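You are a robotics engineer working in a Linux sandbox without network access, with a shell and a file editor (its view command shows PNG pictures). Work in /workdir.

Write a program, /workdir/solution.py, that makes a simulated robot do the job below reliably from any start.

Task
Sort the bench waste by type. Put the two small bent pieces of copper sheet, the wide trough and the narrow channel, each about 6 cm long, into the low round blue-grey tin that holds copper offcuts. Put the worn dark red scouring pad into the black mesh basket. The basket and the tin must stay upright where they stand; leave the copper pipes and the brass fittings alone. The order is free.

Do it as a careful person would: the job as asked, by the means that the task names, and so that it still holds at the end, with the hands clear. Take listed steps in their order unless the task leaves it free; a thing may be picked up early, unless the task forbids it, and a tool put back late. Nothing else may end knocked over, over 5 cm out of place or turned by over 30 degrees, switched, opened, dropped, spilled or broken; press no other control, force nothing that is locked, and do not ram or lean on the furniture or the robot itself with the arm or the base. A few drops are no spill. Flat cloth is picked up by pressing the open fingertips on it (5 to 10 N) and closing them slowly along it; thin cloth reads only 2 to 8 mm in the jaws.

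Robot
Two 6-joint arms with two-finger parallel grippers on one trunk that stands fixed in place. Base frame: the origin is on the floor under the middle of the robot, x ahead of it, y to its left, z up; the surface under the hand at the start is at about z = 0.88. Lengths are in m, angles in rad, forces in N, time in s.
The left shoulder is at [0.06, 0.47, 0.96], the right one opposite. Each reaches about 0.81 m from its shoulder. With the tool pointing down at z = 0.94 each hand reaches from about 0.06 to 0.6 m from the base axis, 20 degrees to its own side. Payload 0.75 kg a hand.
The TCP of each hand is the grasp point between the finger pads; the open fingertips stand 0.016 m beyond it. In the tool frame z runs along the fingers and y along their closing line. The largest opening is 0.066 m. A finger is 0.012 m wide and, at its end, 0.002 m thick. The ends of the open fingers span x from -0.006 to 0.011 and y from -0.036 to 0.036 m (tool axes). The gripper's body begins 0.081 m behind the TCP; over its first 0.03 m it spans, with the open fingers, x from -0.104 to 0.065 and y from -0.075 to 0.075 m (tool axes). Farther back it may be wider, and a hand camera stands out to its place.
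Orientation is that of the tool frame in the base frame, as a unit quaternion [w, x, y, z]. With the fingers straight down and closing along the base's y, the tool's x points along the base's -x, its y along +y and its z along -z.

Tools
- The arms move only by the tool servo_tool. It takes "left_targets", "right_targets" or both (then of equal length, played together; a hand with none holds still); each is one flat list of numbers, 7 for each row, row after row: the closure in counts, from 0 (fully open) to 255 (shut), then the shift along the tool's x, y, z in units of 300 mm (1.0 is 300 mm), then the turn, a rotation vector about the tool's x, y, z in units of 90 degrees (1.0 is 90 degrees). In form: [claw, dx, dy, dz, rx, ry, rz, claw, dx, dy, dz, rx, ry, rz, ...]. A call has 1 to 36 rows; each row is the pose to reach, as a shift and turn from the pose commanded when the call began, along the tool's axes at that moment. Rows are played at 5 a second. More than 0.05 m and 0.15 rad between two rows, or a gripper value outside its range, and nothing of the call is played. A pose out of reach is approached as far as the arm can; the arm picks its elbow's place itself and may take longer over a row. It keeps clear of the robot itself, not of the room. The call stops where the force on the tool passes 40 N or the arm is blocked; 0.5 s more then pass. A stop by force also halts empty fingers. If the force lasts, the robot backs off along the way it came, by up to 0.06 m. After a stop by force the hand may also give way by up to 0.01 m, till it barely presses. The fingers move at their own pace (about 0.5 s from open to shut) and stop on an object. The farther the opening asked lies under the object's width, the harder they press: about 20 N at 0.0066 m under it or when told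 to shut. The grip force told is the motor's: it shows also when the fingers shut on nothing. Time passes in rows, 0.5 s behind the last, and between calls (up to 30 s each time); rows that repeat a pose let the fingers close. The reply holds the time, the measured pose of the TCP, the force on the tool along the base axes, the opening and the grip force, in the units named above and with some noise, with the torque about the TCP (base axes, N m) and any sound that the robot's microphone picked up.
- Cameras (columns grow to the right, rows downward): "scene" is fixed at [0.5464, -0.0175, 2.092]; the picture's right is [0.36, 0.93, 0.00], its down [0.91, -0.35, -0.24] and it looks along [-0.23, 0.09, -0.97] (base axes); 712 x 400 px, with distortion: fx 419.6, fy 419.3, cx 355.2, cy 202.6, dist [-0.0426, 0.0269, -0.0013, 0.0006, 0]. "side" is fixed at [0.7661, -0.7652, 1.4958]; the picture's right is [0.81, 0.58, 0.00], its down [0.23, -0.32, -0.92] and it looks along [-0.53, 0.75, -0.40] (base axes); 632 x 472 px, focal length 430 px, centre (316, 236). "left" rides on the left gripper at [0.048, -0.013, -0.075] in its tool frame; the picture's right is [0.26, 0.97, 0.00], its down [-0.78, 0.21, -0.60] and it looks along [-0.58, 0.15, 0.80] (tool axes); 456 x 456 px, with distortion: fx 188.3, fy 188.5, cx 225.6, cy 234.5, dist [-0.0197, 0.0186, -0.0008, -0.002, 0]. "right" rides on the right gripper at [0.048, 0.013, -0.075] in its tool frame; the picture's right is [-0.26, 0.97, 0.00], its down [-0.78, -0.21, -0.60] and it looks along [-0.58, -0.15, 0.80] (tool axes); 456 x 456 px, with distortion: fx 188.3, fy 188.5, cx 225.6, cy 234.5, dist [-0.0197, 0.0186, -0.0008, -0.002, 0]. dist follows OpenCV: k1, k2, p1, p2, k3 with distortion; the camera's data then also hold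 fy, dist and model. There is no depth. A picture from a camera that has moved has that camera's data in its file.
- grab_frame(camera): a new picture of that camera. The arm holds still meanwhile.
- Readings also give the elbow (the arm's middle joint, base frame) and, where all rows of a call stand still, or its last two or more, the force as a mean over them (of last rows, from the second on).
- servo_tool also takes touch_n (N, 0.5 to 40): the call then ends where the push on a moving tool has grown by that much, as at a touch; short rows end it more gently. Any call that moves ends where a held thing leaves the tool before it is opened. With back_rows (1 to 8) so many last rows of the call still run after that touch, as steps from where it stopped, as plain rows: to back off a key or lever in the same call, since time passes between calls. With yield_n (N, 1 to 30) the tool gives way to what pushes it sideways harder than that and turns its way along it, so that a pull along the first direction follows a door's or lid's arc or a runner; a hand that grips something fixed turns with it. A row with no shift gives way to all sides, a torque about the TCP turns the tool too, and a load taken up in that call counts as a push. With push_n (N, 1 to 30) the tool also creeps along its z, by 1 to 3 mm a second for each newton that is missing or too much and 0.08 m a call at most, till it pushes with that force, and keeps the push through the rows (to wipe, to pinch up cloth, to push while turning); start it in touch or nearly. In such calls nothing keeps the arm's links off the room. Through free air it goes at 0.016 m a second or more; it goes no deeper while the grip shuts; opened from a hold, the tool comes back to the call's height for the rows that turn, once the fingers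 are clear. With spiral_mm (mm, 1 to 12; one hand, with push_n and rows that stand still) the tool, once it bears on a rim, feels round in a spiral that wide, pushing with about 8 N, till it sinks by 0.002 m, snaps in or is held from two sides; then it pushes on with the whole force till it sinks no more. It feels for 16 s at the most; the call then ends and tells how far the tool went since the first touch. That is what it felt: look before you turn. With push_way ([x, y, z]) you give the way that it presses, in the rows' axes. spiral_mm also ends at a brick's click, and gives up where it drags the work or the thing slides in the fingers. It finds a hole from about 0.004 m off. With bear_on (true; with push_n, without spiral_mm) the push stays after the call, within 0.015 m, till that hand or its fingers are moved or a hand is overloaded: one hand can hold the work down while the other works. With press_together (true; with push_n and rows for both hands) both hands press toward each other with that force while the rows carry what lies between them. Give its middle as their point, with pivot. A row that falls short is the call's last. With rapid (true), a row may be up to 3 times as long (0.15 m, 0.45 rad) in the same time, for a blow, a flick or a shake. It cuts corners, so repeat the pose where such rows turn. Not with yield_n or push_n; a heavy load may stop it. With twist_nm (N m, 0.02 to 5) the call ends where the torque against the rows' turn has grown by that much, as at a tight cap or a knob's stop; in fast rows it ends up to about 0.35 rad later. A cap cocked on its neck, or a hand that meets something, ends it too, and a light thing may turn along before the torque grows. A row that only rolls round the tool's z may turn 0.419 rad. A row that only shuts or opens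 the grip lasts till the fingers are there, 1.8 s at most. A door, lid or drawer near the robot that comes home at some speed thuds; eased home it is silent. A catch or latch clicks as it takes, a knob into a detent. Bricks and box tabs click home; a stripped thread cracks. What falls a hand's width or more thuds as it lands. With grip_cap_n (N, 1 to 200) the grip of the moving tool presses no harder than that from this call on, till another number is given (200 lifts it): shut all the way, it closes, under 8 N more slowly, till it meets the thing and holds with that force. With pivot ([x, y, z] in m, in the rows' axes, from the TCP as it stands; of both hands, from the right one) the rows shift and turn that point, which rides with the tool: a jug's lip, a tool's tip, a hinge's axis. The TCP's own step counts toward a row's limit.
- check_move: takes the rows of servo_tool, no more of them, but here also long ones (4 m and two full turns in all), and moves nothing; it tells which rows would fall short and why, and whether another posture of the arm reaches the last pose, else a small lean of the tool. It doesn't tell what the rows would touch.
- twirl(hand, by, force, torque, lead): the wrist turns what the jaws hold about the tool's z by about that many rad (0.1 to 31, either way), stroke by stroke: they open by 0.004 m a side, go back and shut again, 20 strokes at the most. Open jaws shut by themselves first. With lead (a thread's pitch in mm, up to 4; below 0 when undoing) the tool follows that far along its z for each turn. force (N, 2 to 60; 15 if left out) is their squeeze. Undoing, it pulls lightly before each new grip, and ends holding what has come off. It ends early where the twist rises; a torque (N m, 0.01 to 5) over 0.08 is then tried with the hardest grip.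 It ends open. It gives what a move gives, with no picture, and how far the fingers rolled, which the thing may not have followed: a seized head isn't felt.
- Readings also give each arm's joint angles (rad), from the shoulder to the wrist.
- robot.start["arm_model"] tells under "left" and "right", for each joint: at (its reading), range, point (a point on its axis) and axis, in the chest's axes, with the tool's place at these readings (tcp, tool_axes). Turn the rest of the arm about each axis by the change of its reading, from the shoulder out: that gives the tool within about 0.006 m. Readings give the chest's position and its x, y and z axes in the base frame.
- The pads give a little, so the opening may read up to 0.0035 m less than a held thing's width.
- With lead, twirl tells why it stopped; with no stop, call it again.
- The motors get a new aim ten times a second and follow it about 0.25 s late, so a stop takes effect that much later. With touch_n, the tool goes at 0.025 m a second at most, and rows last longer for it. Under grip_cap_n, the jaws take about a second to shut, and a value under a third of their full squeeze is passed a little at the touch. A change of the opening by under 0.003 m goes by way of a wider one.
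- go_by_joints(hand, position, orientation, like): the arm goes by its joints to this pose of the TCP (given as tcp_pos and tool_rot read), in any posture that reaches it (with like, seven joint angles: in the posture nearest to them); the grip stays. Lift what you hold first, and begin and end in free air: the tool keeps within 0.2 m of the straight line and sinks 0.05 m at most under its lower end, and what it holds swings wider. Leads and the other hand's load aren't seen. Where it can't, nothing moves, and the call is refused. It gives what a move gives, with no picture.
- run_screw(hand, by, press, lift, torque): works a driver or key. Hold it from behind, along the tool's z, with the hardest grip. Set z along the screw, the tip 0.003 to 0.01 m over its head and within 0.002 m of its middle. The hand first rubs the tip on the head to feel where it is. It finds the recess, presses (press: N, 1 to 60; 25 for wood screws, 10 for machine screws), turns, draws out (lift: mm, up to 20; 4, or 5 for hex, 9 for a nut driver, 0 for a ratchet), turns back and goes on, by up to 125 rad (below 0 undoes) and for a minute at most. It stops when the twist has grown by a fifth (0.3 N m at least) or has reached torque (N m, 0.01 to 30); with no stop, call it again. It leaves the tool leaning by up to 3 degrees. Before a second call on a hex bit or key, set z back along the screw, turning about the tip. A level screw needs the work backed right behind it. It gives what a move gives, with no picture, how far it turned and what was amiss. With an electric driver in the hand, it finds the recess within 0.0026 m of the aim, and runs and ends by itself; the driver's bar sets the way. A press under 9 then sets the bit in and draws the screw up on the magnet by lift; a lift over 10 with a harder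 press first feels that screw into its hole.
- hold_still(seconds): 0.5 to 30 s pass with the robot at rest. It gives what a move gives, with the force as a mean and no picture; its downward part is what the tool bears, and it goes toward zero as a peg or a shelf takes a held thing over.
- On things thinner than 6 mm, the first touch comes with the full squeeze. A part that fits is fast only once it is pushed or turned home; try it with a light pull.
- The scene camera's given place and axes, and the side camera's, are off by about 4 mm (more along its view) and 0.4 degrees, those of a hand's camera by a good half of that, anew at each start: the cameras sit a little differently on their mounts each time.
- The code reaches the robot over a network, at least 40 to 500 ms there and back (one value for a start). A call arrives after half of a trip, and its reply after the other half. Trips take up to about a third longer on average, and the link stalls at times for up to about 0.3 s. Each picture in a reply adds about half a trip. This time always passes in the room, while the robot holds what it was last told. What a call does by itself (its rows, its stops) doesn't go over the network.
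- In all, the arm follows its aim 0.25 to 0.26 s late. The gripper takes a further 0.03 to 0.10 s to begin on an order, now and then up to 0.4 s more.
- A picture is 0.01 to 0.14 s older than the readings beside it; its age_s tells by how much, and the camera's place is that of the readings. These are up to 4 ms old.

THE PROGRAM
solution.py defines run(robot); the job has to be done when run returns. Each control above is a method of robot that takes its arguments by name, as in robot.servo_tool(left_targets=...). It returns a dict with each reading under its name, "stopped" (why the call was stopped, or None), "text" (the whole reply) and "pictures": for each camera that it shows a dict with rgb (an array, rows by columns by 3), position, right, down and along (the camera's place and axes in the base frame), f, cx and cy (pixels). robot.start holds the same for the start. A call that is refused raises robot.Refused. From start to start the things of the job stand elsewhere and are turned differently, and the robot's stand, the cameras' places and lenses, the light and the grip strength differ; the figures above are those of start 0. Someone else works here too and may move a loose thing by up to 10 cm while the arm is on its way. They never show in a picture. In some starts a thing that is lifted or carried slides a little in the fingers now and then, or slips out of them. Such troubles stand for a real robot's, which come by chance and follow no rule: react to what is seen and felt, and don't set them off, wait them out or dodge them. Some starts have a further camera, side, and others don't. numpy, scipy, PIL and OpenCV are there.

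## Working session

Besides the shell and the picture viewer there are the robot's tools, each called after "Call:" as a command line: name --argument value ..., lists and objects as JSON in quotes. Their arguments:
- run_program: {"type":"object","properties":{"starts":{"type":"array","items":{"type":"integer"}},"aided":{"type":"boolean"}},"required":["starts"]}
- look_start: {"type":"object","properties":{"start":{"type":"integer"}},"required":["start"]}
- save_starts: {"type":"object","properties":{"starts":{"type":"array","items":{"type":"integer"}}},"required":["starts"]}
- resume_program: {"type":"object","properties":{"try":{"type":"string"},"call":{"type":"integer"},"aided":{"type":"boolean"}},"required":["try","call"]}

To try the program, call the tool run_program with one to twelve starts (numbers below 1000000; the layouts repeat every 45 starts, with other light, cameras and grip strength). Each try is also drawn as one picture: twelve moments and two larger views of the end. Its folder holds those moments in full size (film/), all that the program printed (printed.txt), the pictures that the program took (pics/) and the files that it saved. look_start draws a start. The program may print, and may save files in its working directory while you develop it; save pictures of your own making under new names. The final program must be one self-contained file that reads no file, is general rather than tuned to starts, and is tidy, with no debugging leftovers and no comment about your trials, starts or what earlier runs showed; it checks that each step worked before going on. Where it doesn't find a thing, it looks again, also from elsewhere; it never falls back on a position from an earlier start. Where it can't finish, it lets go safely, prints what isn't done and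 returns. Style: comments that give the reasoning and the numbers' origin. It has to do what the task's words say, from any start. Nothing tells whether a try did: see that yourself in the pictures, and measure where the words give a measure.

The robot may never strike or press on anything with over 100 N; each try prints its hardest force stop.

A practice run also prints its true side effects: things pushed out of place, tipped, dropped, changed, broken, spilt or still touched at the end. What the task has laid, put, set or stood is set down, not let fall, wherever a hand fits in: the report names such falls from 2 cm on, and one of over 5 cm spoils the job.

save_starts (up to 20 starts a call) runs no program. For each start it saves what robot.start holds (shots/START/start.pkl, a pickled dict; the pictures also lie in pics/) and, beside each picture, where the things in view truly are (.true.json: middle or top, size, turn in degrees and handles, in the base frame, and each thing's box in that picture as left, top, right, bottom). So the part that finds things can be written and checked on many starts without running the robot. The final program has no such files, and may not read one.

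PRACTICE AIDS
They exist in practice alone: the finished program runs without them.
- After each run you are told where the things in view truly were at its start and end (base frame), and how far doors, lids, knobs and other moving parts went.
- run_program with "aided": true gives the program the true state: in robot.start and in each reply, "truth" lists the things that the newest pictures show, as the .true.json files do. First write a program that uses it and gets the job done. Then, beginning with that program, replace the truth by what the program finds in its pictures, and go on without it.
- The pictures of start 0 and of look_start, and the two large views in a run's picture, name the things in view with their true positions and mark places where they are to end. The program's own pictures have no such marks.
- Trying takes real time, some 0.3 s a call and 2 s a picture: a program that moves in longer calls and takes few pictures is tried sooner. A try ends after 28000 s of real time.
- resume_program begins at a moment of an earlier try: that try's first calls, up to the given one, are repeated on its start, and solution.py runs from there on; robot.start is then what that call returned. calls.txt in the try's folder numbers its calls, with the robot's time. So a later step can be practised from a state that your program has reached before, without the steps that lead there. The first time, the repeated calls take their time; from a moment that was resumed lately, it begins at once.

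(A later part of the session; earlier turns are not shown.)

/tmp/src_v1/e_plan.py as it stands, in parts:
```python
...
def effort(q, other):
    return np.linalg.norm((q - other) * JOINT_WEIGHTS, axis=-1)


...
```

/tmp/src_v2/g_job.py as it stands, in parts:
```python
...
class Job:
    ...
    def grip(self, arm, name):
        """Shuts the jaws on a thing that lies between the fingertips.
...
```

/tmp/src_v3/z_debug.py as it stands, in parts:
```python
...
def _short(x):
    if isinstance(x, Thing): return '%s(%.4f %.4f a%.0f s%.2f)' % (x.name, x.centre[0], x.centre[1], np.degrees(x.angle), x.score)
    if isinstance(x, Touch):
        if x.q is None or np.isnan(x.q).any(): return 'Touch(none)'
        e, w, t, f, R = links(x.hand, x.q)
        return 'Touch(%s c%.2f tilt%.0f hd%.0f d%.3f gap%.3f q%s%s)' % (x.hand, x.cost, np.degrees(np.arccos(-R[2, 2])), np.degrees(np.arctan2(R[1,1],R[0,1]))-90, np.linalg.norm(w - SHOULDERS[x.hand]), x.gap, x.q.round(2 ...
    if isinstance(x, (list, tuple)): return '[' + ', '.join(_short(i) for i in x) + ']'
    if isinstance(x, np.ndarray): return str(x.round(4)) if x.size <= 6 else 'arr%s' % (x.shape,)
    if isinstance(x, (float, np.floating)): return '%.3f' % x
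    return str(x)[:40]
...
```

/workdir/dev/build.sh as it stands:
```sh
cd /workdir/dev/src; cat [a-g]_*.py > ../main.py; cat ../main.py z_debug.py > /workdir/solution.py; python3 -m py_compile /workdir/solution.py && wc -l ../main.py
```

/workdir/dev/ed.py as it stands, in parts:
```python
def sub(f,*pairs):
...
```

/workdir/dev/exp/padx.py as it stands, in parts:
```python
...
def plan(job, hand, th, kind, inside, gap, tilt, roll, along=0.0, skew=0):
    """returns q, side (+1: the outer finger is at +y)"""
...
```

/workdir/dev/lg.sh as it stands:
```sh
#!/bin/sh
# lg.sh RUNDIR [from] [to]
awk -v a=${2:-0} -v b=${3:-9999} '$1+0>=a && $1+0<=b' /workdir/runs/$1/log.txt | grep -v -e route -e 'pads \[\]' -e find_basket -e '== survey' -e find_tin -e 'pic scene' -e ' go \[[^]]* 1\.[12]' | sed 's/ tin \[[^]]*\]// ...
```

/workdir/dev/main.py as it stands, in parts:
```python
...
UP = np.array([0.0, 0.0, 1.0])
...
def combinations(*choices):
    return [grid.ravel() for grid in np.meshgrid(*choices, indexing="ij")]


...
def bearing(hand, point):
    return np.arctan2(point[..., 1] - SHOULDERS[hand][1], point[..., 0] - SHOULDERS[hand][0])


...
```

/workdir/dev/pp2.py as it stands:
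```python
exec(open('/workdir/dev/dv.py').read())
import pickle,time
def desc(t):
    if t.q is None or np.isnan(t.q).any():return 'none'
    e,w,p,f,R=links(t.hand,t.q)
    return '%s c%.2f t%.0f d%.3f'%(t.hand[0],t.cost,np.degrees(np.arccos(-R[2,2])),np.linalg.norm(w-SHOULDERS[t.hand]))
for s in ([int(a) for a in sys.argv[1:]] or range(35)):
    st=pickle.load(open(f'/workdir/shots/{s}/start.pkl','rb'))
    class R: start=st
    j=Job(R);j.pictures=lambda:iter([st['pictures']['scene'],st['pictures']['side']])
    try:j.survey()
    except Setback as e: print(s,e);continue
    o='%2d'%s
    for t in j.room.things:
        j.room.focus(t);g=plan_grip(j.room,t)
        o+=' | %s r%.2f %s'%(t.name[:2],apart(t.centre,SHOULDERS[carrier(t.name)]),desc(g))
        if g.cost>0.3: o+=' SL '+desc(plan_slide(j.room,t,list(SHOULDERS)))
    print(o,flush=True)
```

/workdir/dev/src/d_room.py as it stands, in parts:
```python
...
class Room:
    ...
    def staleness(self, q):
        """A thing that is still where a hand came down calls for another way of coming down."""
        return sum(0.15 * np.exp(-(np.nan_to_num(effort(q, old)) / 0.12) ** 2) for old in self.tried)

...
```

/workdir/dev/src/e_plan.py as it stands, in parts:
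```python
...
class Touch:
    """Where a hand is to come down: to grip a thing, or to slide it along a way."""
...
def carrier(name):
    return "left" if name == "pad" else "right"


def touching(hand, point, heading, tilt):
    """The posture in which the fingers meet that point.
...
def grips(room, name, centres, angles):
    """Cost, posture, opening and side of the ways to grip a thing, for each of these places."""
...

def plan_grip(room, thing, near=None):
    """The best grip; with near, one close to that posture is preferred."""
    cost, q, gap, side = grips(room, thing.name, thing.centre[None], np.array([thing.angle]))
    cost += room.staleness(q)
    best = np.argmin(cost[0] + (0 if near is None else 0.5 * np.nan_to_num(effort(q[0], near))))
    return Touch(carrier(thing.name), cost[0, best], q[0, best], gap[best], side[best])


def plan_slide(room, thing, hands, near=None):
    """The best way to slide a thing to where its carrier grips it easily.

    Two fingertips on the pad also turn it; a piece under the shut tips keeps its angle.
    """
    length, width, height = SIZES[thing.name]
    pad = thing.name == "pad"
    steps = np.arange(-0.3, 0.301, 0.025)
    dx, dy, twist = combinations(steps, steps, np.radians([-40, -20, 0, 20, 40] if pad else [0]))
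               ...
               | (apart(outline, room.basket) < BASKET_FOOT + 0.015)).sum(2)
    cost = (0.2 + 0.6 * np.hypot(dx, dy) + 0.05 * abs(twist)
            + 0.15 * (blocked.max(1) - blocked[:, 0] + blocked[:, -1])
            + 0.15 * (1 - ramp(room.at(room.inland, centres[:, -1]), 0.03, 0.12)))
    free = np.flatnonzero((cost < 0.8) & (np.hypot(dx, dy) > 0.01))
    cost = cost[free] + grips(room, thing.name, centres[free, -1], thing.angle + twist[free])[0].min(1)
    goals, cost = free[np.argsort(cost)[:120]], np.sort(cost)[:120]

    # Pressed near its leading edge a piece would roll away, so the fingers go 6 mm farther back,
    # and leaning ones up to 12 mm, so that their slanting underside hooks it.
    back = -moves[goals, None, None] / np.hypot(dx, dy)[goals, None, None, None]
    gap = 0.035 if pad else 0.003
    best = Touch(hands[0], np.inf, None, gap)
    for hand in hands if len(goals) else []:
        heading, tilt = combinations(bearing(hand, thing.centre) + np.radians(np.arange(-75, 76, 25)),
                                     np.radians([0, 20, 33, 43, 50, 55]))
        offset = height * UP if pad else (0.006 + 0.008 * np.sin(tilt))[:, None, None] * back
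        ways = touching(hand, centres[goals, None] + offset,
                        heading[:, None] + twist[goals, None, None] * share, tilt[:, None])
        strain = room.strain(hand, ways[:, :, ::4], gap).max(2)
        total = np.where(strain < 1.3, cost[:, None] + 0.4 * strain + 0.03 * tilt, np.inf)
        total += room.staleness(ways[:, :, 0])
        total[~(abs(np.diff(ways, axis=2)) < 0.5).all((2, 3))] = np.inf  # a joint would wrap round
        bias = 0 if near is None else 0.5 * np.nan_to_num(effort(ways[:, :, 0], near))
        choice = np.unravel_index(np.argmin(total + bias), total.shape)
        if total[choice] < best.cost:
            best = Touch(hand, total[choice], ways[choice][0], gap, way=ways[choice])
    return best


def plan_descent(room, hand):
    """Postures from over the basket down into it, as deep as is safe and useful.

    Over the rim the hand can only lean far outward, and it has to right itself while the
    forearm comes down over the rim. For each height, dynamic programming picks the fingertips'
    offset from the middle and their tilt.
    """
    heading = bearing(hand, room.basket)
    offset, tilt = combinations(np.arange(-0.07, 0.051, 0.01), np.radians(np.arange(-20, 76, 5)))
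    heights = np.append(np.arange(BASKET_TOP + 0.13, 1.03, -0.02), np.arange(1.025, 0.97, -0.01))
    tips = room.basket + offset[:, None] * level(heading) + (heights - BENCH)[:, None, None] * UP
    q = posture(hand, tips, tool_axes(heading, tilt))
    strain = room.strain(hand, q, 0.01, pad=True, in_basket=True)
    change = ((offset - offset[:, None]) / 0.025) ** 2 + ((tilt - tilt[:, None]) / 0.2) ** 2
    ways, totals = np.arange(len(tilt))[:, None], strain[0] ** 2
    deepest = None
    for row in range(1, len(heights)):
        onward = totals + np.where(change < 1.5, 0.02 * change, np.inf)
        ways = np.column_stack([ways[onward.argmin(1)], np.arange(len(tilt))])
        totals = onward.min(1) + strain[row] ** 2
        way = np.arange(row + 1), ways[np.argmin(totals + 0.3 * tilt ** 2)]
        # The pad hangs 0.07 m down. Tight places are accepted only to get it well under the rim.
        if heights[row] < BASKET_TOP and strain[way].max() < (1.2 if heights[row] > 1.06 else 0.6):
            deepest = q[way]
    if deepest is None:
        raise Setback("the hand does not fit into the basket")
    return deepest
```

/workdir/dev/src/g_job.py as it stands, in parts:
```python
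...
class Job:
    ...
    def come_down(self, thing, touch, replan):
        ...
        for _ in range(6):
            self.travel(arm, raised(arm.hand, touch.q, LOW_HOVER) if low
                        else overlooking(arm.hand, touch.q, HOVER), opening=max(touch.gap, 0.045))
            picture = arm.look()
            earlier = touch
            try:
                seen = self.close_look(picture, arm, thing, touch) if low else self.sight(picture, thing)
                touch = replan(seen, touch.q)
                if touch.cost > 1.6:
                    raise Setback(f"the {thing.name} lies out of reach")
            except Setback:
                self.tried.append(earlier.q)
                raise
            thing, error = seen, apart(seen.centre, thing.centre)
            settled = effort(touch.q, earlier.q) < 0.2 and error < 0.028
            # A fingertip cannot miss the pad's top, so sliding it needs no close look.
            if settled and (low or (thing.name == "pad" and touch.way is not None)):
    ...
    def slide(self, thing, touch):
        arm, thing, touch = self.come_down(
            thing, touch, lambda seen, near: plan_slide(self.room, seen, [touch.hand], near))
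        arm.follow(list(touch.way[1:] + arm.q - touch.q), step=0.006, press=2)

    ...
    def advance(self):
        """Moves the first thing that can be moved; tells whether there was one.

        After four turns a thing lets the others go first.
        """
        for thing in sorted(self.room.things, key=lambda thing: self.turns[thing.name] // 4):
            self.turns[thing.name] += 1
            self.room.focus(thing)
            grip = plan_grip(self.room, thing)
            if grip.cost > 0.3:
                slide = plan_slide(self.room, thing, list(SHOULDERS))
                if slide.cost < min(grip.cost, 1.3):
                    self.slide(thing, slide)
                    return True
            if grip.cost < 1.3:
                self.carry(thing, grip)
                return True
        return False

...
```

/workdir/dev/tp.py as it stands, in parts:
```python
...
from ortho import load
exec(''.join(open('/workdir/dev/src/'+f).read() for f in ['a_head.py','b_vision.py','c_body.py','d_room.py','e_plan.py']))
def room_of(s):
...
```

```bash
cd /workdir; sh dev/lg.sh 027_start28 | grep -v 'pic ' | head -24; sh dev/lg.sh 027_start28 | grep -v -e 'pic ' -e ' go '| tail -32
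```

```text
131.1 pieces [trough(0.5275 0.1075 a120 s0.90), channel(0.4775 0.0225 a130 s0.87)] 
131.1 pads [pad(0.2800 0.0300 a76 s0.85)] 
131.1 plan_grip Touch(left c0.02 tilt45 hd-14 d0.384 gap0.066) 
131.1 == carry pad(0.2800 0.0300 a76 s0.85) Touch(left c0.02 tilt45 hd-14 d0.384 gap0.066)
141.9 l go [0.225 0.063 0.975] err [-0. -1. 4.] F [ 2. -2. 5.] g 0.0661 
141.9 pads [pad(0.2785 0.0195 a74 s0.84)] 
141.9 plan_grip Touch(left c0.02 tilt45 hd-16 d0.389 gap0.066) 
143.5 l go [0.282 0.053 0.919] err [-0. 2. 1.] F [-2. 15. 0.] g 0.0661 
143.5 near_corner pad(0.2734 0.0253 a74 s0.85) 
143.5 plan_grip Touch(left c0.02 tilt45 hd-16 d0.384 gap0.066) 
144.9 l go [0.281 0.058 0.896] err [ 1. -0. -1.] F [ 0. -4. 7.] g 0.0661 
149.9 l land [0.281 0.059 0.888] low 0.872 896.1 892.1 889.7 888.9 887.7 887.5 887.8 F [-1. 8. 7.]
164.1 l jaws [0.275 0.033 0.889] F [-1. 7. 12.] g 0.0075 16.3
166.2 l go [0.273 0.029 0.979] err [-2. 1. -9.] F [ 2. -12. -3.] g 0.0 
166.2 in_hand [False, -0.009] 
166.2 PRINT Looking again: the pad is not in the hand.
170.4 l go [0.37 0.212 1.328] err [-1. -1. -5.] F [ 3. -7. 2.] g 0.0301 
177.7 pieces [trough(0.5275 0.1075 a120 s0.90), channel(0.4775 0.0225 a130 s0.87)] 
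177.7 pads [pad(0.2800 0.0150 a78 s0.84)] 
177.7 plan_grip Touch(left c0.02 tilt45 hd-12 d0.467 gap0.066) 
177.7 == carry pad(0.2800 0.0150 a78 s0.84) Touch(left c0.02 tilt45 hd-12 d0.467 gap0.066)
182.6 l go [0.382 0.311 1.313] err [-1. 1. -0.] F [ -9. 4. -14.] g 0.0658 
189.4 l go [ 0.206 -0.017 0.966] err [-1. 1. -5.] F [ 1. -3. 7.] g 0.0658 
189.4 pads [pad(0.2800 0.0090 a75 s0.76)] 
353.2 plan_grip Touch(right c0.04 tilt22 hd-20 d0.548 gap0.054) 
353.2 == carry channel(0.3875 -0.0275 a150 s0.84) Touch(right c0.04 tilt22 hd-20 d0.548 gap0.054)
361.0 pieces [channel(0.3770 -0.0185 a145 s0.89), channel(0.3710 -0.0335 a25 s0.21)] 
361.0 plan_grip Touch(right c0.07 tilt22 hd-25 d0.557 gap0.054) 
362.8 pieces [channel(0.3770 -0.0215 a145 s0.86), trough(0.3785 -0.0035 a85 s0.21)] 
362.8 plan_grip Touch(right c0.05 tilt22 hd-25 d0.555 gap0.054) 
369.8 r land [ 0.38 -0.023 0.879] low 0.870 891.8 886.4 884.3 879.7 879.2 879.2 879.3 F [-4. -4. 6.]
372.0 r jaws [ 0.38 -0.023 0.879] F [-6. -9. 2.] g 0.0149 33.2
373.6 == put_in_tin
376.3 tin_below [[ 0.367 -0.18 0.88 ], 0.941] 
376.3 in_hand [True, -0.002] 
381.5 r land [ 0.367 -0.18 0.908] low 0.906 921.0 916.3 912.2 908.2 F [-1. -1. 3.]
383.3 r jaws [ 0.366 -0.18 0.906] F [-4. -3. 2.] g 0.0264 0.0
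389.6 pieces [trough(0.5275 0.1075 a120 s0.90), channel(0.5525 0.1075 a60 s0.08)] 
389.6 plan_grip Touch(none) 
389.6 plan_slide Touch(right c1.20 tilt55 hd51 d0.586 gap0.003 by [-0.2 0. ]) 1.4s
389.6 == slide trough(0.5275 0.1075 a120 s0.90) Touch(right c1.20 tilt55 hd51 d0.586 gap0.003 by [-0.2 0. ])
399.5 pieces [trough(0.5305 0.1270 a120 s0.88), channel(0.5470 0.1420 a145 s0.13)] 
399.5 plan_slide Touch(none) 
399.5 PRINT Looking again: the trough lies out of reach.
408.9 pieces [trough(0.5275 0.1075 a120 s0.90), trough(0.5525 0.1075 a40 s0.09)] 
408.9 plan_grip Touch(none) 
408.9 plan_slide Touch(right c1.29 tilt50 hd51 d0.598 gap0.003 by [-0.2 0. ]) 1.4s
408.9 == slide trough(0.5275 0.1075 a120 s0.90) Touch(right c1.29 tilt50 hd51 d0.598 gap0.003 by [-0.2 0. ])
419.0 pieces [trough(0.5305 0.1255 a120 s0.88), channel(0.5590 0.1195 a50 s0.14)] 
419.0 plan_slide Touch(none) 1.1s
419.0 PRINT Looking again: the trough lies out of reach.
428.7 pieces [trough(0.5275 0.1075 a120 s0.90), trough(0.5525 0.1075 a40 s0.09)] 
428.7 plan_grip Touch(none) 
428.7 plan_slide Touch(right c1.36 tilt55 hd51 d0.586 gap0.003 by [-0.2 0. ]) 1.9s
428.7 PRINT Not done: the trough still lies on the bench.
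428.7 real 430 cpu 40
```

```bash
cd /workdir/dev; PYTHONPATH=. python3 - <<'E'
from ed import sub
sub('e_plan.py',('def plan_grip(room, thing, near=None):','def plan_slide('),'''def choose(room, cost, q, near):
    """The index and cost of the best of these postures to come down in; infinite if none will do.

    With near, the hand is already there: postures close to it are preferred, and the limit is a
    little wider, so that a small correction does not overturn the plan.
    """
    cost = np.where(cost < (1.3 if near is None else 1.6), cost + room.staleness(q), np.inf)
    bias = 0 if near is None else 0.5 * np.nan_to_num(effort(q, near))
    best = np.unravel_index(np.argmin(cost + bias), cost.shape)
    return best, cost[best]


def plan_grip(room, thing, near=None):
    costs, q, gap, side = grips(room, thing.name, thing.centre[None], np.array([thing.angle]))
    best, cost = choose(room, costs[0], q[0], near)
    return Touch(carrier(thing.name), cost, q[0][best], gap[best], side[best])


''',
('    # Pressed near its leading edge','def plan_descent'),'''    # Pressed near its leading edge a piece would roll away, so the fingers go 6 mm farther back,
    # and leaning ones up to 12 mm, so that their slanting underside hooks it. At the very end of
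    # their reach they lean all the way and make do with less.
    back = -moves[goals, None, None] / np.hypot(dx, dy)[goals, None, None, None]
    swing, kind = combinations(np.radians(np.arange(-75, 76, 25)), np.arange(8))
    tilt, short = np.radians([0, 20, 33, 43, 50, 55, 55, 55])[kind], 0.008 * np.maximum(kind - 5, 0)
    offset = height * UP if pad else (0.006 + 0.008 * np.sin(tilt) - short)[:, None, None] * back
    gap = 0.035 if pad else 0.003
    best = Touch(hands[0], np.inf, None, gap)
    for hand in hands if len(goals) else []:
        heading = bearing(hand, thing.centre) + swing[:, None] + twist[goals, None, None] * share
        ways = touching(hand, centres[goals, None] + offset, heading, tilt[:, None])
        strain = room.strain(hand, ways[:, :, ::4], gap).max(2)
        smooth = (abs(np.diff(ways, axis=2)) < 0.5).all((2, 3))  # else a joint would wrap round
        totals = np.where(smooth & (strain < 1.3),
                          cost[:, None] + 0.4 * strain + 0.03 * tilt + 5 * short, np.inf)
        choice, total = choose(room, totals, ways[:, :, 0], near)
        if total < best.cost:
            best = Touch(hand, total, ways[choice][0], gap, way=ways[choice])
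    return best


''')
sub('g_job.py','if touch.cost > 1.6:','if np.isinf(touch.cost):','if slide.cost < min(grip.cost, 1.3):','if slide.cost < grip.cost:','if grip.cost < 1.3:','if np.isfinite(grip.cost):')
sub('z_debug.py','if x.q is None or np.isnan(x.q).any()','if x.q is None or np.isnan(x.q).any() or np.isinf(x.cost)')
E
sh build.sh; python3 pp2.py 17 28; grep -n 'servo' ../runs/027_start28/calls.txt | awk '$2>385 && $2<400'
```

```text
1198 ../main.py
17 | pa r0.69 l c0.43 t50 d0.574 SL r c0.25 t0 d0.505 | tr r0.65 r c0.87 t50 d0.574 SL r c0.32 t43 d0.540 | ch r0.54 r c0.01 t12 d0.531
28 | pa r0.47 l c0.02 t45 d0.355 | tr r0.74 none SL r c0.96 t55 d0.585 | ch r0.65 r c0.58 t44 d0.552 SL r c0.31 t43 d0.539
193:193 385.4 s servo_tool
194:194 389.6 s servo_tool
196:196 397.6 s servo_tool
197:197 399.5 s servo_tool
```

Call:
run_program --starts '[28,17]' --aided true

```text
start 28: the program ran to its end; ended at 369 s after 200 calls; force stops 0; side effects: none; picture: runs/028_start28/film.png
truly, at the start (base frame, m): copper trough middle [0.527, 0.114, 0.884], turned -118.0 degrees; scrap tin middle [0.372, -0.189, 0.903], turned 13.0 degrees; copper channel middle [0.477, 0.026, 0.884], turned 115.0 degrees; scouring pad middle [0.272, 0.062, 0.886]; waste paper basket middle [0.346, 0.331, 1.025], turned -103.0 degrees; pen middle [0.3, -0.68, 0.885], turned -85.0 degrees; index card middle [0.385, -0.665, 0.88], turned -87.0 degrees; steel parts tray middle [0.54, -0.46, 0.891], turned 0.0 degrees; pump lever middle [0.584, -0.68, 1.033], turned to -0.0 degrees (shut 0.0, open 30.0); pipe offcut middle [0.376, -0.205, 0.887], turned 13.0 degrees; blanking plug middle [0.595, -0.585, 0.916], turned -90.0 degrees; copper boiler plate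 middle [0.499, 0.66, 0.883], turned -90.0 degrees; pipe offcut middle [0.372, -0.188, 0.887], turned 13.0 degrees; wire brush middle [0.26, 0.72, 0.9], turned -88.0 degrees; pipe offcut middle [0.368, -0.172, 0.887], turned 13.0 degrees; rubber stamp middle [0.37, -0.8, 0.919], turned -80.0 degrees
truly, at the end (base frame, m): copper trough middle [0.373, -0.191, 0.893], turned -107.0 degrees; scrap tin middle [0.372, -0.189, 0.903], turned 14.0 degrees; copper channel middle [0.369, -0.196, 0.9], turned 98.0 degrees; scouring pad middle [0.361, 0.353, 0.89]; waste paper basket middle [0.346, 0.331, 1.025], turned -103.0 degrees; wire brush middle [0.26, 0.72, 0.9], turned -88.0 degrees; pen middle [0.3, -0.68, 0.885], turned -85.0 degrees; index card middle [0.385, -0.665, 0.88], turned -87.0 degrees; rubber stamp middle [0.37, -0.8, 0.919], turned -80.0 degrees; copper boiler plate middle [0.499, 0.66, 0.883], turned -90.0 degrees; blanking plug middle [0.595, -0.585, 0.916], turned -90.0 degrees
truly, parts that move: pump lever turns from 0 (shut) to 30 (open) degrees: -0 at the start, -0 to -0 on the way, -0 at the end; valve adjuster turns from -180 (shut) to 180 (open) degrees: -0 at the start, -0 to -0 on the way, -0 at the end; valve adjuster turns from -180 (shut) to 180 (open) degrees: 0 at the start, 0 to 0 on the way, 0 at the end; valve adjuster turns from -180 (shut) to 180 (open) degrees: -0 at the start, -0 to -0 on the way, -0 at the end
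All sorted.

start 17: the program ran to its end; ended at 340 s after 171 calls; force stops 0; side effects: none; picture: runs/028_start17/film.png
truly, at the start (base frame, m): copper trough middle [0.502, -0.011, 0.884], turned -101.0 degrees; scrap tin middle [0.288, -0.369, 0.903], turned 109.0 degrees; copper channel middle [0.483, -0.148, 0.884], turned -109.0 degrees; scouring pad middle [0.386, -0.126, 0.886]; waste paper basket middle [0.413, 0.195, 1.025], turned 12.0 degrees; wire brush middle [0.26, 0.52, 0.9], turned -88.0 degrees; pipe offcut middle [0.271, -0.374, 0.887], turned 109.0 degrees; pipe offcut middle [0.287, -0.369, 0.887], turned 109.0 degrees; pipe offcut middle [0.303, -0.363, 0.887], turned 109.0 degrees; copper boiler plate middle [0.499, 0.46, 0.883], turned -90.0 degrees; union nut on the bent pipe middle [0.525, -0.364, 0.885], turned -90.0 degrees; steel cab side middle [0.497, 0.63, 0.881], turned -90.0 degrees; pressure gauge middle [0.552, -0.317, 0.89], turned -89.0 degrees; bent copper pipe middle [0.56, -0.383, 0.887], turned -90.0 degrees; thick copper pipe middle [0.544, -0.295, 0.887], turned -90.0 degrees; timer dial middle [0.621, 0.486, 0.918], turned to 0.0 degrees (shut 0.0, open 120.0)
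truly, at the end (base frame, m): copper trough middle [0.281, -0.361, 0.892], turned -47.0 degrees; scrap tin middle [0.288, -0.369, 0.903], turned 109.0 degrees; copper channel middle [0.287, -0.374, 0.894], turned -29.0 degrees; scouring pad middle [0.417, 0.243, 0.89]; waste paper basket middle [0.413, 0.195, 1.025], turned 12.0 degrees; wire brush middle [0.26, 0.52, 0.9], turned -88.0 degrees; steel cab side middle [0.497, 0.63, 0.881], turned -90.0 degrees; copper boiler plate middle [0.499, 0.46, 0.883], turned -90.0 degrees; steel parts tray middle [0.54, -0.66, 0.891], turned 0.0 degrees
truly, parts that move: timer dial turns from 0 (shut) to 120 (open) degrees: 0 at the start, 0 to 0 on the way, 0 at the end; vice jaw slides from 0 (shut) to 80 (open) mm: 0 at the start, 0 to 0 on the way, 0 at the end; valve adjuster turns from -180 (shut) to 180 (open) degrees: 0 at the start, 0 to 0 on the way, 0 at the end; valve adjuster turns from -180 (shut) to 180 (open) degrees: -0 at the start, -0 to -0 on the way, -0 at the end; bath lid turns from 0 (shut) to 105 (open) degrees: -0 at the start, -0 to -0 on the way, -0 at the end; start button slides from 0 (shut) to 3 (open) mm: -0 at the start, -0 to -0 on the way, -0 at the end; valve adjuster turns from -180 (shut) to 180 (open) degrees: 0 at the start, 0 to 0 on the way, -0 at the end; valve spindle slides from 0 (shut) to 2 (open) mm: -0 at the start, -0 to -0 on the way, -0 at the end
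Carrying the channel: stopped in row 4 (right hand): the held thing left the tool; the commanded pose is now the measured one.
Looking again: the channel is not in the hand.
All sorted.
```

```bash
cd /workdir; sh dev/lg.sh 028_start28 | sed -n '/== slide trough/,$p' | grep -v -e plan_grip -e ' go .* 1\.[0-9]* *\]' | head -60; python3 dev/gs.py ch 028;  python3 dev/gs.py tr 017 018 023 024 028
```

```text
124.7 == slide trough(0.5275 0.1075 a120 s0.90) Touch(right c0.89 tilt55 hd51 d0.586 gap0.003 by [-0.2 0. ])
135.9 r go [0.502 0.058 0.97 ] err [ 1. -1. -4.] F [-17. -20. -5.] g 0.0453 
135.9 pic right call 74 trough [0.527, 0.114, 0.884] channel [0.477, 0.026, 0.884]
135.9 pieces [trough(0.5305 0.1240 a120 s0.89), channel(0.5455 0.1420 a155 s0.16)] 
135.9 plan_slide Touch(right c1.00 tilt55 hd52 d0.590 gap0.003 by [-0.2 -0.025]) 
139.1 r go [0.535 0.133 0.92 ] err [ 1. 1. -0.] F [-6. -9. 4.] g 0.0453 
139.1 pic right call 76 trough [0.527, 0.114, 0.884] channel [0.477, 0.026, 0.884]
139.1 pieces [trough(0.5380 0.1150 a115 s0.83), channel(0.5485 0.1435 a10 s0.17)] 
139.1 plan_slide Touch(right c0.99 tilt55 hd51 d0.589 gap0.003 by [-0.2 -0.025]) 
142.1 r go [0.541 0.122 0.897] err [-0. -1. -1.] F [-13. -13. 4.] g 0.0041 
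145.4 r land [0.542 0.121 0.894] low 0.873 897.3 893.8 893.5 893.5 893.7 F [-12. -13. 4.]
154.2 r go [0.362 0.097 0.884] err [24. 2. -6.] F [16. 11. 6.] g 0.0032 press
155.6 r go [0.344 0.103 0.91 ] err [-20. 2. -41.] F [ 2. 6. -8.] g 0.0038 
166.8 pieces [trough(0.5250 0.1050 a130 s0.90), channel(0.4775 0.0225 a130 s0.87)] 
166.8 plan_slide Touch(right c0.92 tilt50 hd51 d0.597 gap0.003 by [-0.2 -0.05]) 1.6s
166.8 == slide trough(0.5250 0.1050 a130 s0.90) Touch(right c0.92 tilt50 hd51 d0.597 gap0.003 by [-0.2 -0.05])
177.4 r go [0.503 0.064 0.964] err [ 1. -1. -8.] F [-18. -23. -4.] g 0.045 
177.4 pic right call 93 trough [0.523, 0.112, 0.884] channel [0.477, 0.026, 0.884]
177.4 pieces [trough(0.5250 0.1215 a125 s0.92), channel(0.5535 0.1185 a50 s0.16)] 
177.4 plan_slide Touch(right c1.12 tilt55 hd52 d0.591 gap0.003 by [-0.2 -0.025]) 
179.9 r go [0.536 0.129 0.915] err [ 0. -2. -5.] F [3. 3. 5.] g 0.045 
179.9 pic right call 95 trough [0.523, 0.112, 0.884] channel [0.477, 0.026, 0.884]
179.9 pieces [trough(0.5325 0.1140 a115 s0.80), channel(0.5475 0.1335 a155 s0.16)] 
179.9 plan_slide Touch(right c1.11 tilt55 hd51 d0.590 gap0.003 by [-0.2 -0.025]) 
182.4 r go [0.544 0.123 0.898] err [1. 1. 0.] F [ -8. -11. 3.] g 0.0038 
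185.8 r land [0.545 0.123 0.895] low 0.873 898.2 895.4 895.4 895.3 895.3 F [10. 12. 8.]
194.6 r go [0.355 0.106 0.886] err [15. 7. -6.] F [10. 10. 8.] g 0.0035 press
196.0 r go [0.345 0.108 0.909] err [-11. -1. -42.] F [ 5. 12. -8.] g 0.0042 
207.4 pieces [channel(0.4775 0.0225 a130 s0.87), trough(0.3400 0.0725 a150 s0.87)] 
207.4 plan_slide Touch(right c0.31 tilt43 hd25 d0.539 gap0.003 by [-0.125 -0.05 ]) 1.6s
207.4 == slide channel(0.4775 0.0225 a130 s0.87) Touch(right c0.31 tilt43 hd25 d0.539 gap0.003 by [-0.125 -0.05 ])
216.9 r go [0.452 0.012 0.965] err [ 3. -2. -6.] F [-11. -16. -2.] g 0.0447 
216.9 pic right call 112 trough [0.336, 0.078, 0.884] channel [0.477, 0.026, 0.884]
216.9 pieces [channel(0.4730 0.0300 a125 s0.92), channel(0.4550 0.0285 a55 s0.25)] 
216.9 plan_slide Touch(right c0.31 tilt43 hd25 d0.543 gap0.003 by [-0.1 -0.05]) 4.5s
223.4 pic right call 114 trough [0.336, 0.078, 0.884] channel [0.477, 0.026, 0.884]
223.4 pieces [channel(0.4775 0.0255 a120 s0.91), channel(0.4550 0.0330 a10 s0.24)] 
223.4 plan_slide Touch(right c0.30 tilt43 hd25 d0.541 gap0.003 by [-0.1 -0.05]) 1.3s
226.8 r go [0.494 0.033 0.894] err [-0. -1. -3.] F [-4. -6. 2.] g 0.0039 
231.8 r land [0.494 0.032 0.884] low 0.872 894.5 891.8 886.0 883.7 883.6 883.6 883.7 F [ -8. -10. 4.]
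238.6 r go [ 0.397 -0.009 0.92 ] err [ -8. 0. -31.] F [ 5. 12. -5.] g 0.0041 
246.1 pieces [trough(0.3400 0.0725 a150 s0.87), channel(0.3900 -0.0225 a140 s0.82)] 
246.1 plan_slide Touch(right c0.28 tilt33 hd88 d0.534 gap0.003 by [-0.025 -0.075]) 2.2s
246.1 == slide trough(0.3400 0.0725 a150 s0.87) Touch(right c0.28 tilt33 hd88 d0.534 gap0.003 by [-0.025 -0.075])
257.3 r go [0.346 0.069 0.967] err [ 0. 2. -2.] F [-11. -16. -1.] g 0.045 
257.3 pic right call 131 trough [0.336, 0.078, 0.884] channel [0.388, -0.02, 0.884]
257.3 pieces [trough(0.3340 0.0905 a140 s0.93), channel(0.3640 0.0935 a55 s0.20)] 
257.3 plan_slide Touch(right c0.30 tilt33 hd89 d0.545 gap0.003 by [ 0. -0.075]) 4.5s
263.8 r go [0.336 0.109 0.918] err [ 0. -0. -0.] F [-11. -18. 0.] g 0.045 
263.8 pic right call 133 trough [0.336, 0.078, 0.884] channel [0.388, -0.02, 0.884]
263.8 pieces [trough(0.3370 0.0860 a140 s0.95), channel(0.3670 0.0890 a60 s0.17)] 
263.8 plan_slide Touch(right c0.30 tilt33 hd89 d0.546 gap0.003 by [-0.025 -0.1 ]) 1.5s
271.5 r land [0.341 0.106 0.893] low 0.871 897.6 895.7 892.4 892.5 892.4 892.6 F [ -7. -11. 2.]
278.1 r go [0.319 0.011 0.925] err [ 2. -8. -25.] F [ 7. 12. -4.] g 0.0038 
284.8 pieces [trough(0.3175 -0.0250 a0 s0.92), channel(0.3900 -0.0225 a140 s0.83)] 1.4s
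284.8 == carry trough(0.3175 -0.0250 a0 s0.92) Touch(right c0.00 tilt0 hd-180 d0.531 gap0.051)
295.5 r go [ 0.32 -0.018 0.962] err [-1. 2. -4.] F [ -7. -14. -2.] g 0.0509 
295.5 pic right call 147 trough [0.314, -0.018, 0.884] channel [0.388, -0.02, 0.884]
295.5 pieces [trough(0.3040 -0.0070 a0 s0.99), channel(0.3550 -0.0145 a60 s0.23)] 
297.4 r go [ 0.305 -0.005 0.914] err [-1. -2. -1.] F [ -9. -18. -3.] g 0.0509 
028s17    269 ch tilt 12 hd  85 skew   0 d0.522 lands [0]  off   1.9   1.2  gap [14.1] LOST
028s17    298 ch tilt  0 hd -80 skew   0 d0.545 lands [-1]  off   0.6   9.0  gap [14.3] ok
028s28    326 ch tilt 30 hd-235 skew -10 d0.550 lands [13, 13]  off  13.0  -0.6  gap [14.7] ok
017s0     135 tr tilt 44 hd  90 skew -10 d0.547 lands [16]  off  13.0 -15.0  gap [0.0] LOST
017s0     166 tr tilt 30 hd  80 skew   0 d0.553 lands [9]  off   4.5  -8.3  gap [25.8] LOST
017s0     199 tr tilt 30 hd  65 skew -10 d0.542 lands [8]  off   1.6  -5.9  gap [3.5] ok
017s1      66 tr tilt 50 hd   0 skew  20 d0.565 lands [9]  off  -2.0   9.0  gap [0.3] ok
017s2      98 tr tilt 12 hd -10 skew   0 d0.538 lands [2]  off  -6.4   1.9  gap [5.6] ok
017s4      87 tr tilt  0 hd -45 skew   0 d0.535 lands [1]  off  -4.2  -2.8  gap [25.9] ok
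017s5      75 tr tilt 37 hd  65 skew  10 d0.542 lands [5]  off  -6.8  -2.1  gap [25.8] LOST
017s5     143 tr tilt 37 hd  60 skew   0 d0.534 lands [4]  off  -5.7  -2.1  gap [26.0] LOST
017s5     171 tr tilt 37 hd  60 skew   0 d0.530 lands [4]  off  -7.8  -4.5  gap [26.0] LOST
017s5     198 tr tilt 37 hd  60 skew   0 d0.530 lands [4]  off  -5.7  -2.1  gap [25.9] LOST
017s5     227 tr tilt 37 hd  60 skew   0 d0.526 lands [4]  off  -8.4  -1.4  gap [26.1] LOST
017s5     261 tr tilt 37 hd  60 skew   0 d0.521 lands [4]  off  -5.8   0.1  gap [25.9] LOST
017s5     289 tr tilt 30 hd  55 skew   0 d0.536 lands [2]  off  -9.4  -0.5  gap [25.8] ok
017s6     150 tr tilt 22 hd -35 skew  10 d0.553 lands [1]  off   0.7  -8.0  gap [26.2] LOST
017s6     183 tr tilt 22 hd -30 skew   0 d0.537 lands [1]  off   0.5  -8.9  gap [26.4] LOST
017s6     222 tr tilt 12 hd -25 skew   0 d0.538 lands [1]  off  -0.6  -5.8  gap [26.3] ok
017s6     256 tr tilt 22 hd  70 skew   0 d0.538 lands [1]  off -10.2   1.6  gap [3.7] ok
018s0     142 tr tilt 44 hd  90 skew -10 d0.551 lands [16]  off  19.0 -19.0  gap [0.0] EMPTY
018s0     174 tr tilt 30 hd  75 skew -10 d0.548 lands [9]  off   8.8  -5.9  gap [3.9] ok
018s13    188 tr tilt 44 hd  85 skew -10 d0.549 lands [6]  off   1.9   1.2  gap [25.9, 33.8, 0.4] ok
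018s2     136 tr tilt 37 hd -10 skew  10 d0.553 lands [1]  off  -9.4   1.4  gap [25.9, 33.8, 0.4] ok
018s5      69 tr tilt 37 hd  65 skew  10 d0.546 lands [5]  off   0.8  -1.8  gap [0.2] ok
018s6     192 tr tilt 22 hd -35 skew  10 d0.554 lands [10]  off   3.0  -7.7  gap [0.3] LOST
018s6     223 tr tilt 30 hd -20 skew  10 d0.521 lands [1]  off   5.0 -10.9  gap [26.4] LOST
018s6     258 tr tilt 12 hd -15 skew   0 d0.544 lands [0]  off   0.6  -6.1  gap [26.1, 34.5, 0.5] ok
018s9     174 tr tilt 30 hd -25 skew  10 d0.523 lands [4]  off   3.3   7.1  gap [25.6, 34.7, 0.4] ok
023s10    115 tr tilt 44 hd  60 skew -10 d0.538 lands [6]  off   3.7  -2.5  gap [26.2, 34.6, 0.4] ok
023s18    106 tr tilt 44 hd -20 skew   5 d0.558 lands [8]  off   7.5   2.7  gap [0.5] ok
023s20     76 tr tilt 37 hd -15 skew  -5 d0.552 lands [4]  off  -0.8   7.0  gap [0.4] ok
023s27    126 tr tilt 22 hd  45 skew   0 d0.518 lands [1]  off  -5.7  -1.4  gap [0.3] ok
023s7      75 tr tilt 37 hd  70 skew  10 d0.540 lands [11]  off   4.9  -4.6  gap [0.6] ok
023s8      86 tr tilt 12 hd  85 skew   0 d0.549 lands [0]  off  -3.5  -5.3  gap [25.9, 33.5, 0.0] ok
024s14    125 tr tilt 44 hd -15 skew  10 d0.552 lands [5]  off   5.0  -7.0  gap [25.9, 33.7, 0.6] ok
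024s21     67 tr tilt 30 hd -25 skew  -5 d0.545 lands [9]  off  12.0  12.2  gap [0.3] ok
024s22    176 tr tilt 37 hd  30 skew   0 d0.537 lands [4]  off   5.8   0.1  gap [26.2, 34.2, 0.2] ok
024s7      74 tr tilt 37 hd  70 skew  10 d0.541 lands [11, 10]  off  -7.9  -1.8  gap [0.4] ok
028s17    219 tr tilt 37 hd -35 skew  10 d0.562 lands [8]  off  11.6   4.4  gap [25.8, 34.1, 0.2] ok
028s28    285 tr tilt  0 hd-180 skew   0 d0.536 lands [3]  off  10.0  -7.0  gap [0.4] ok
```

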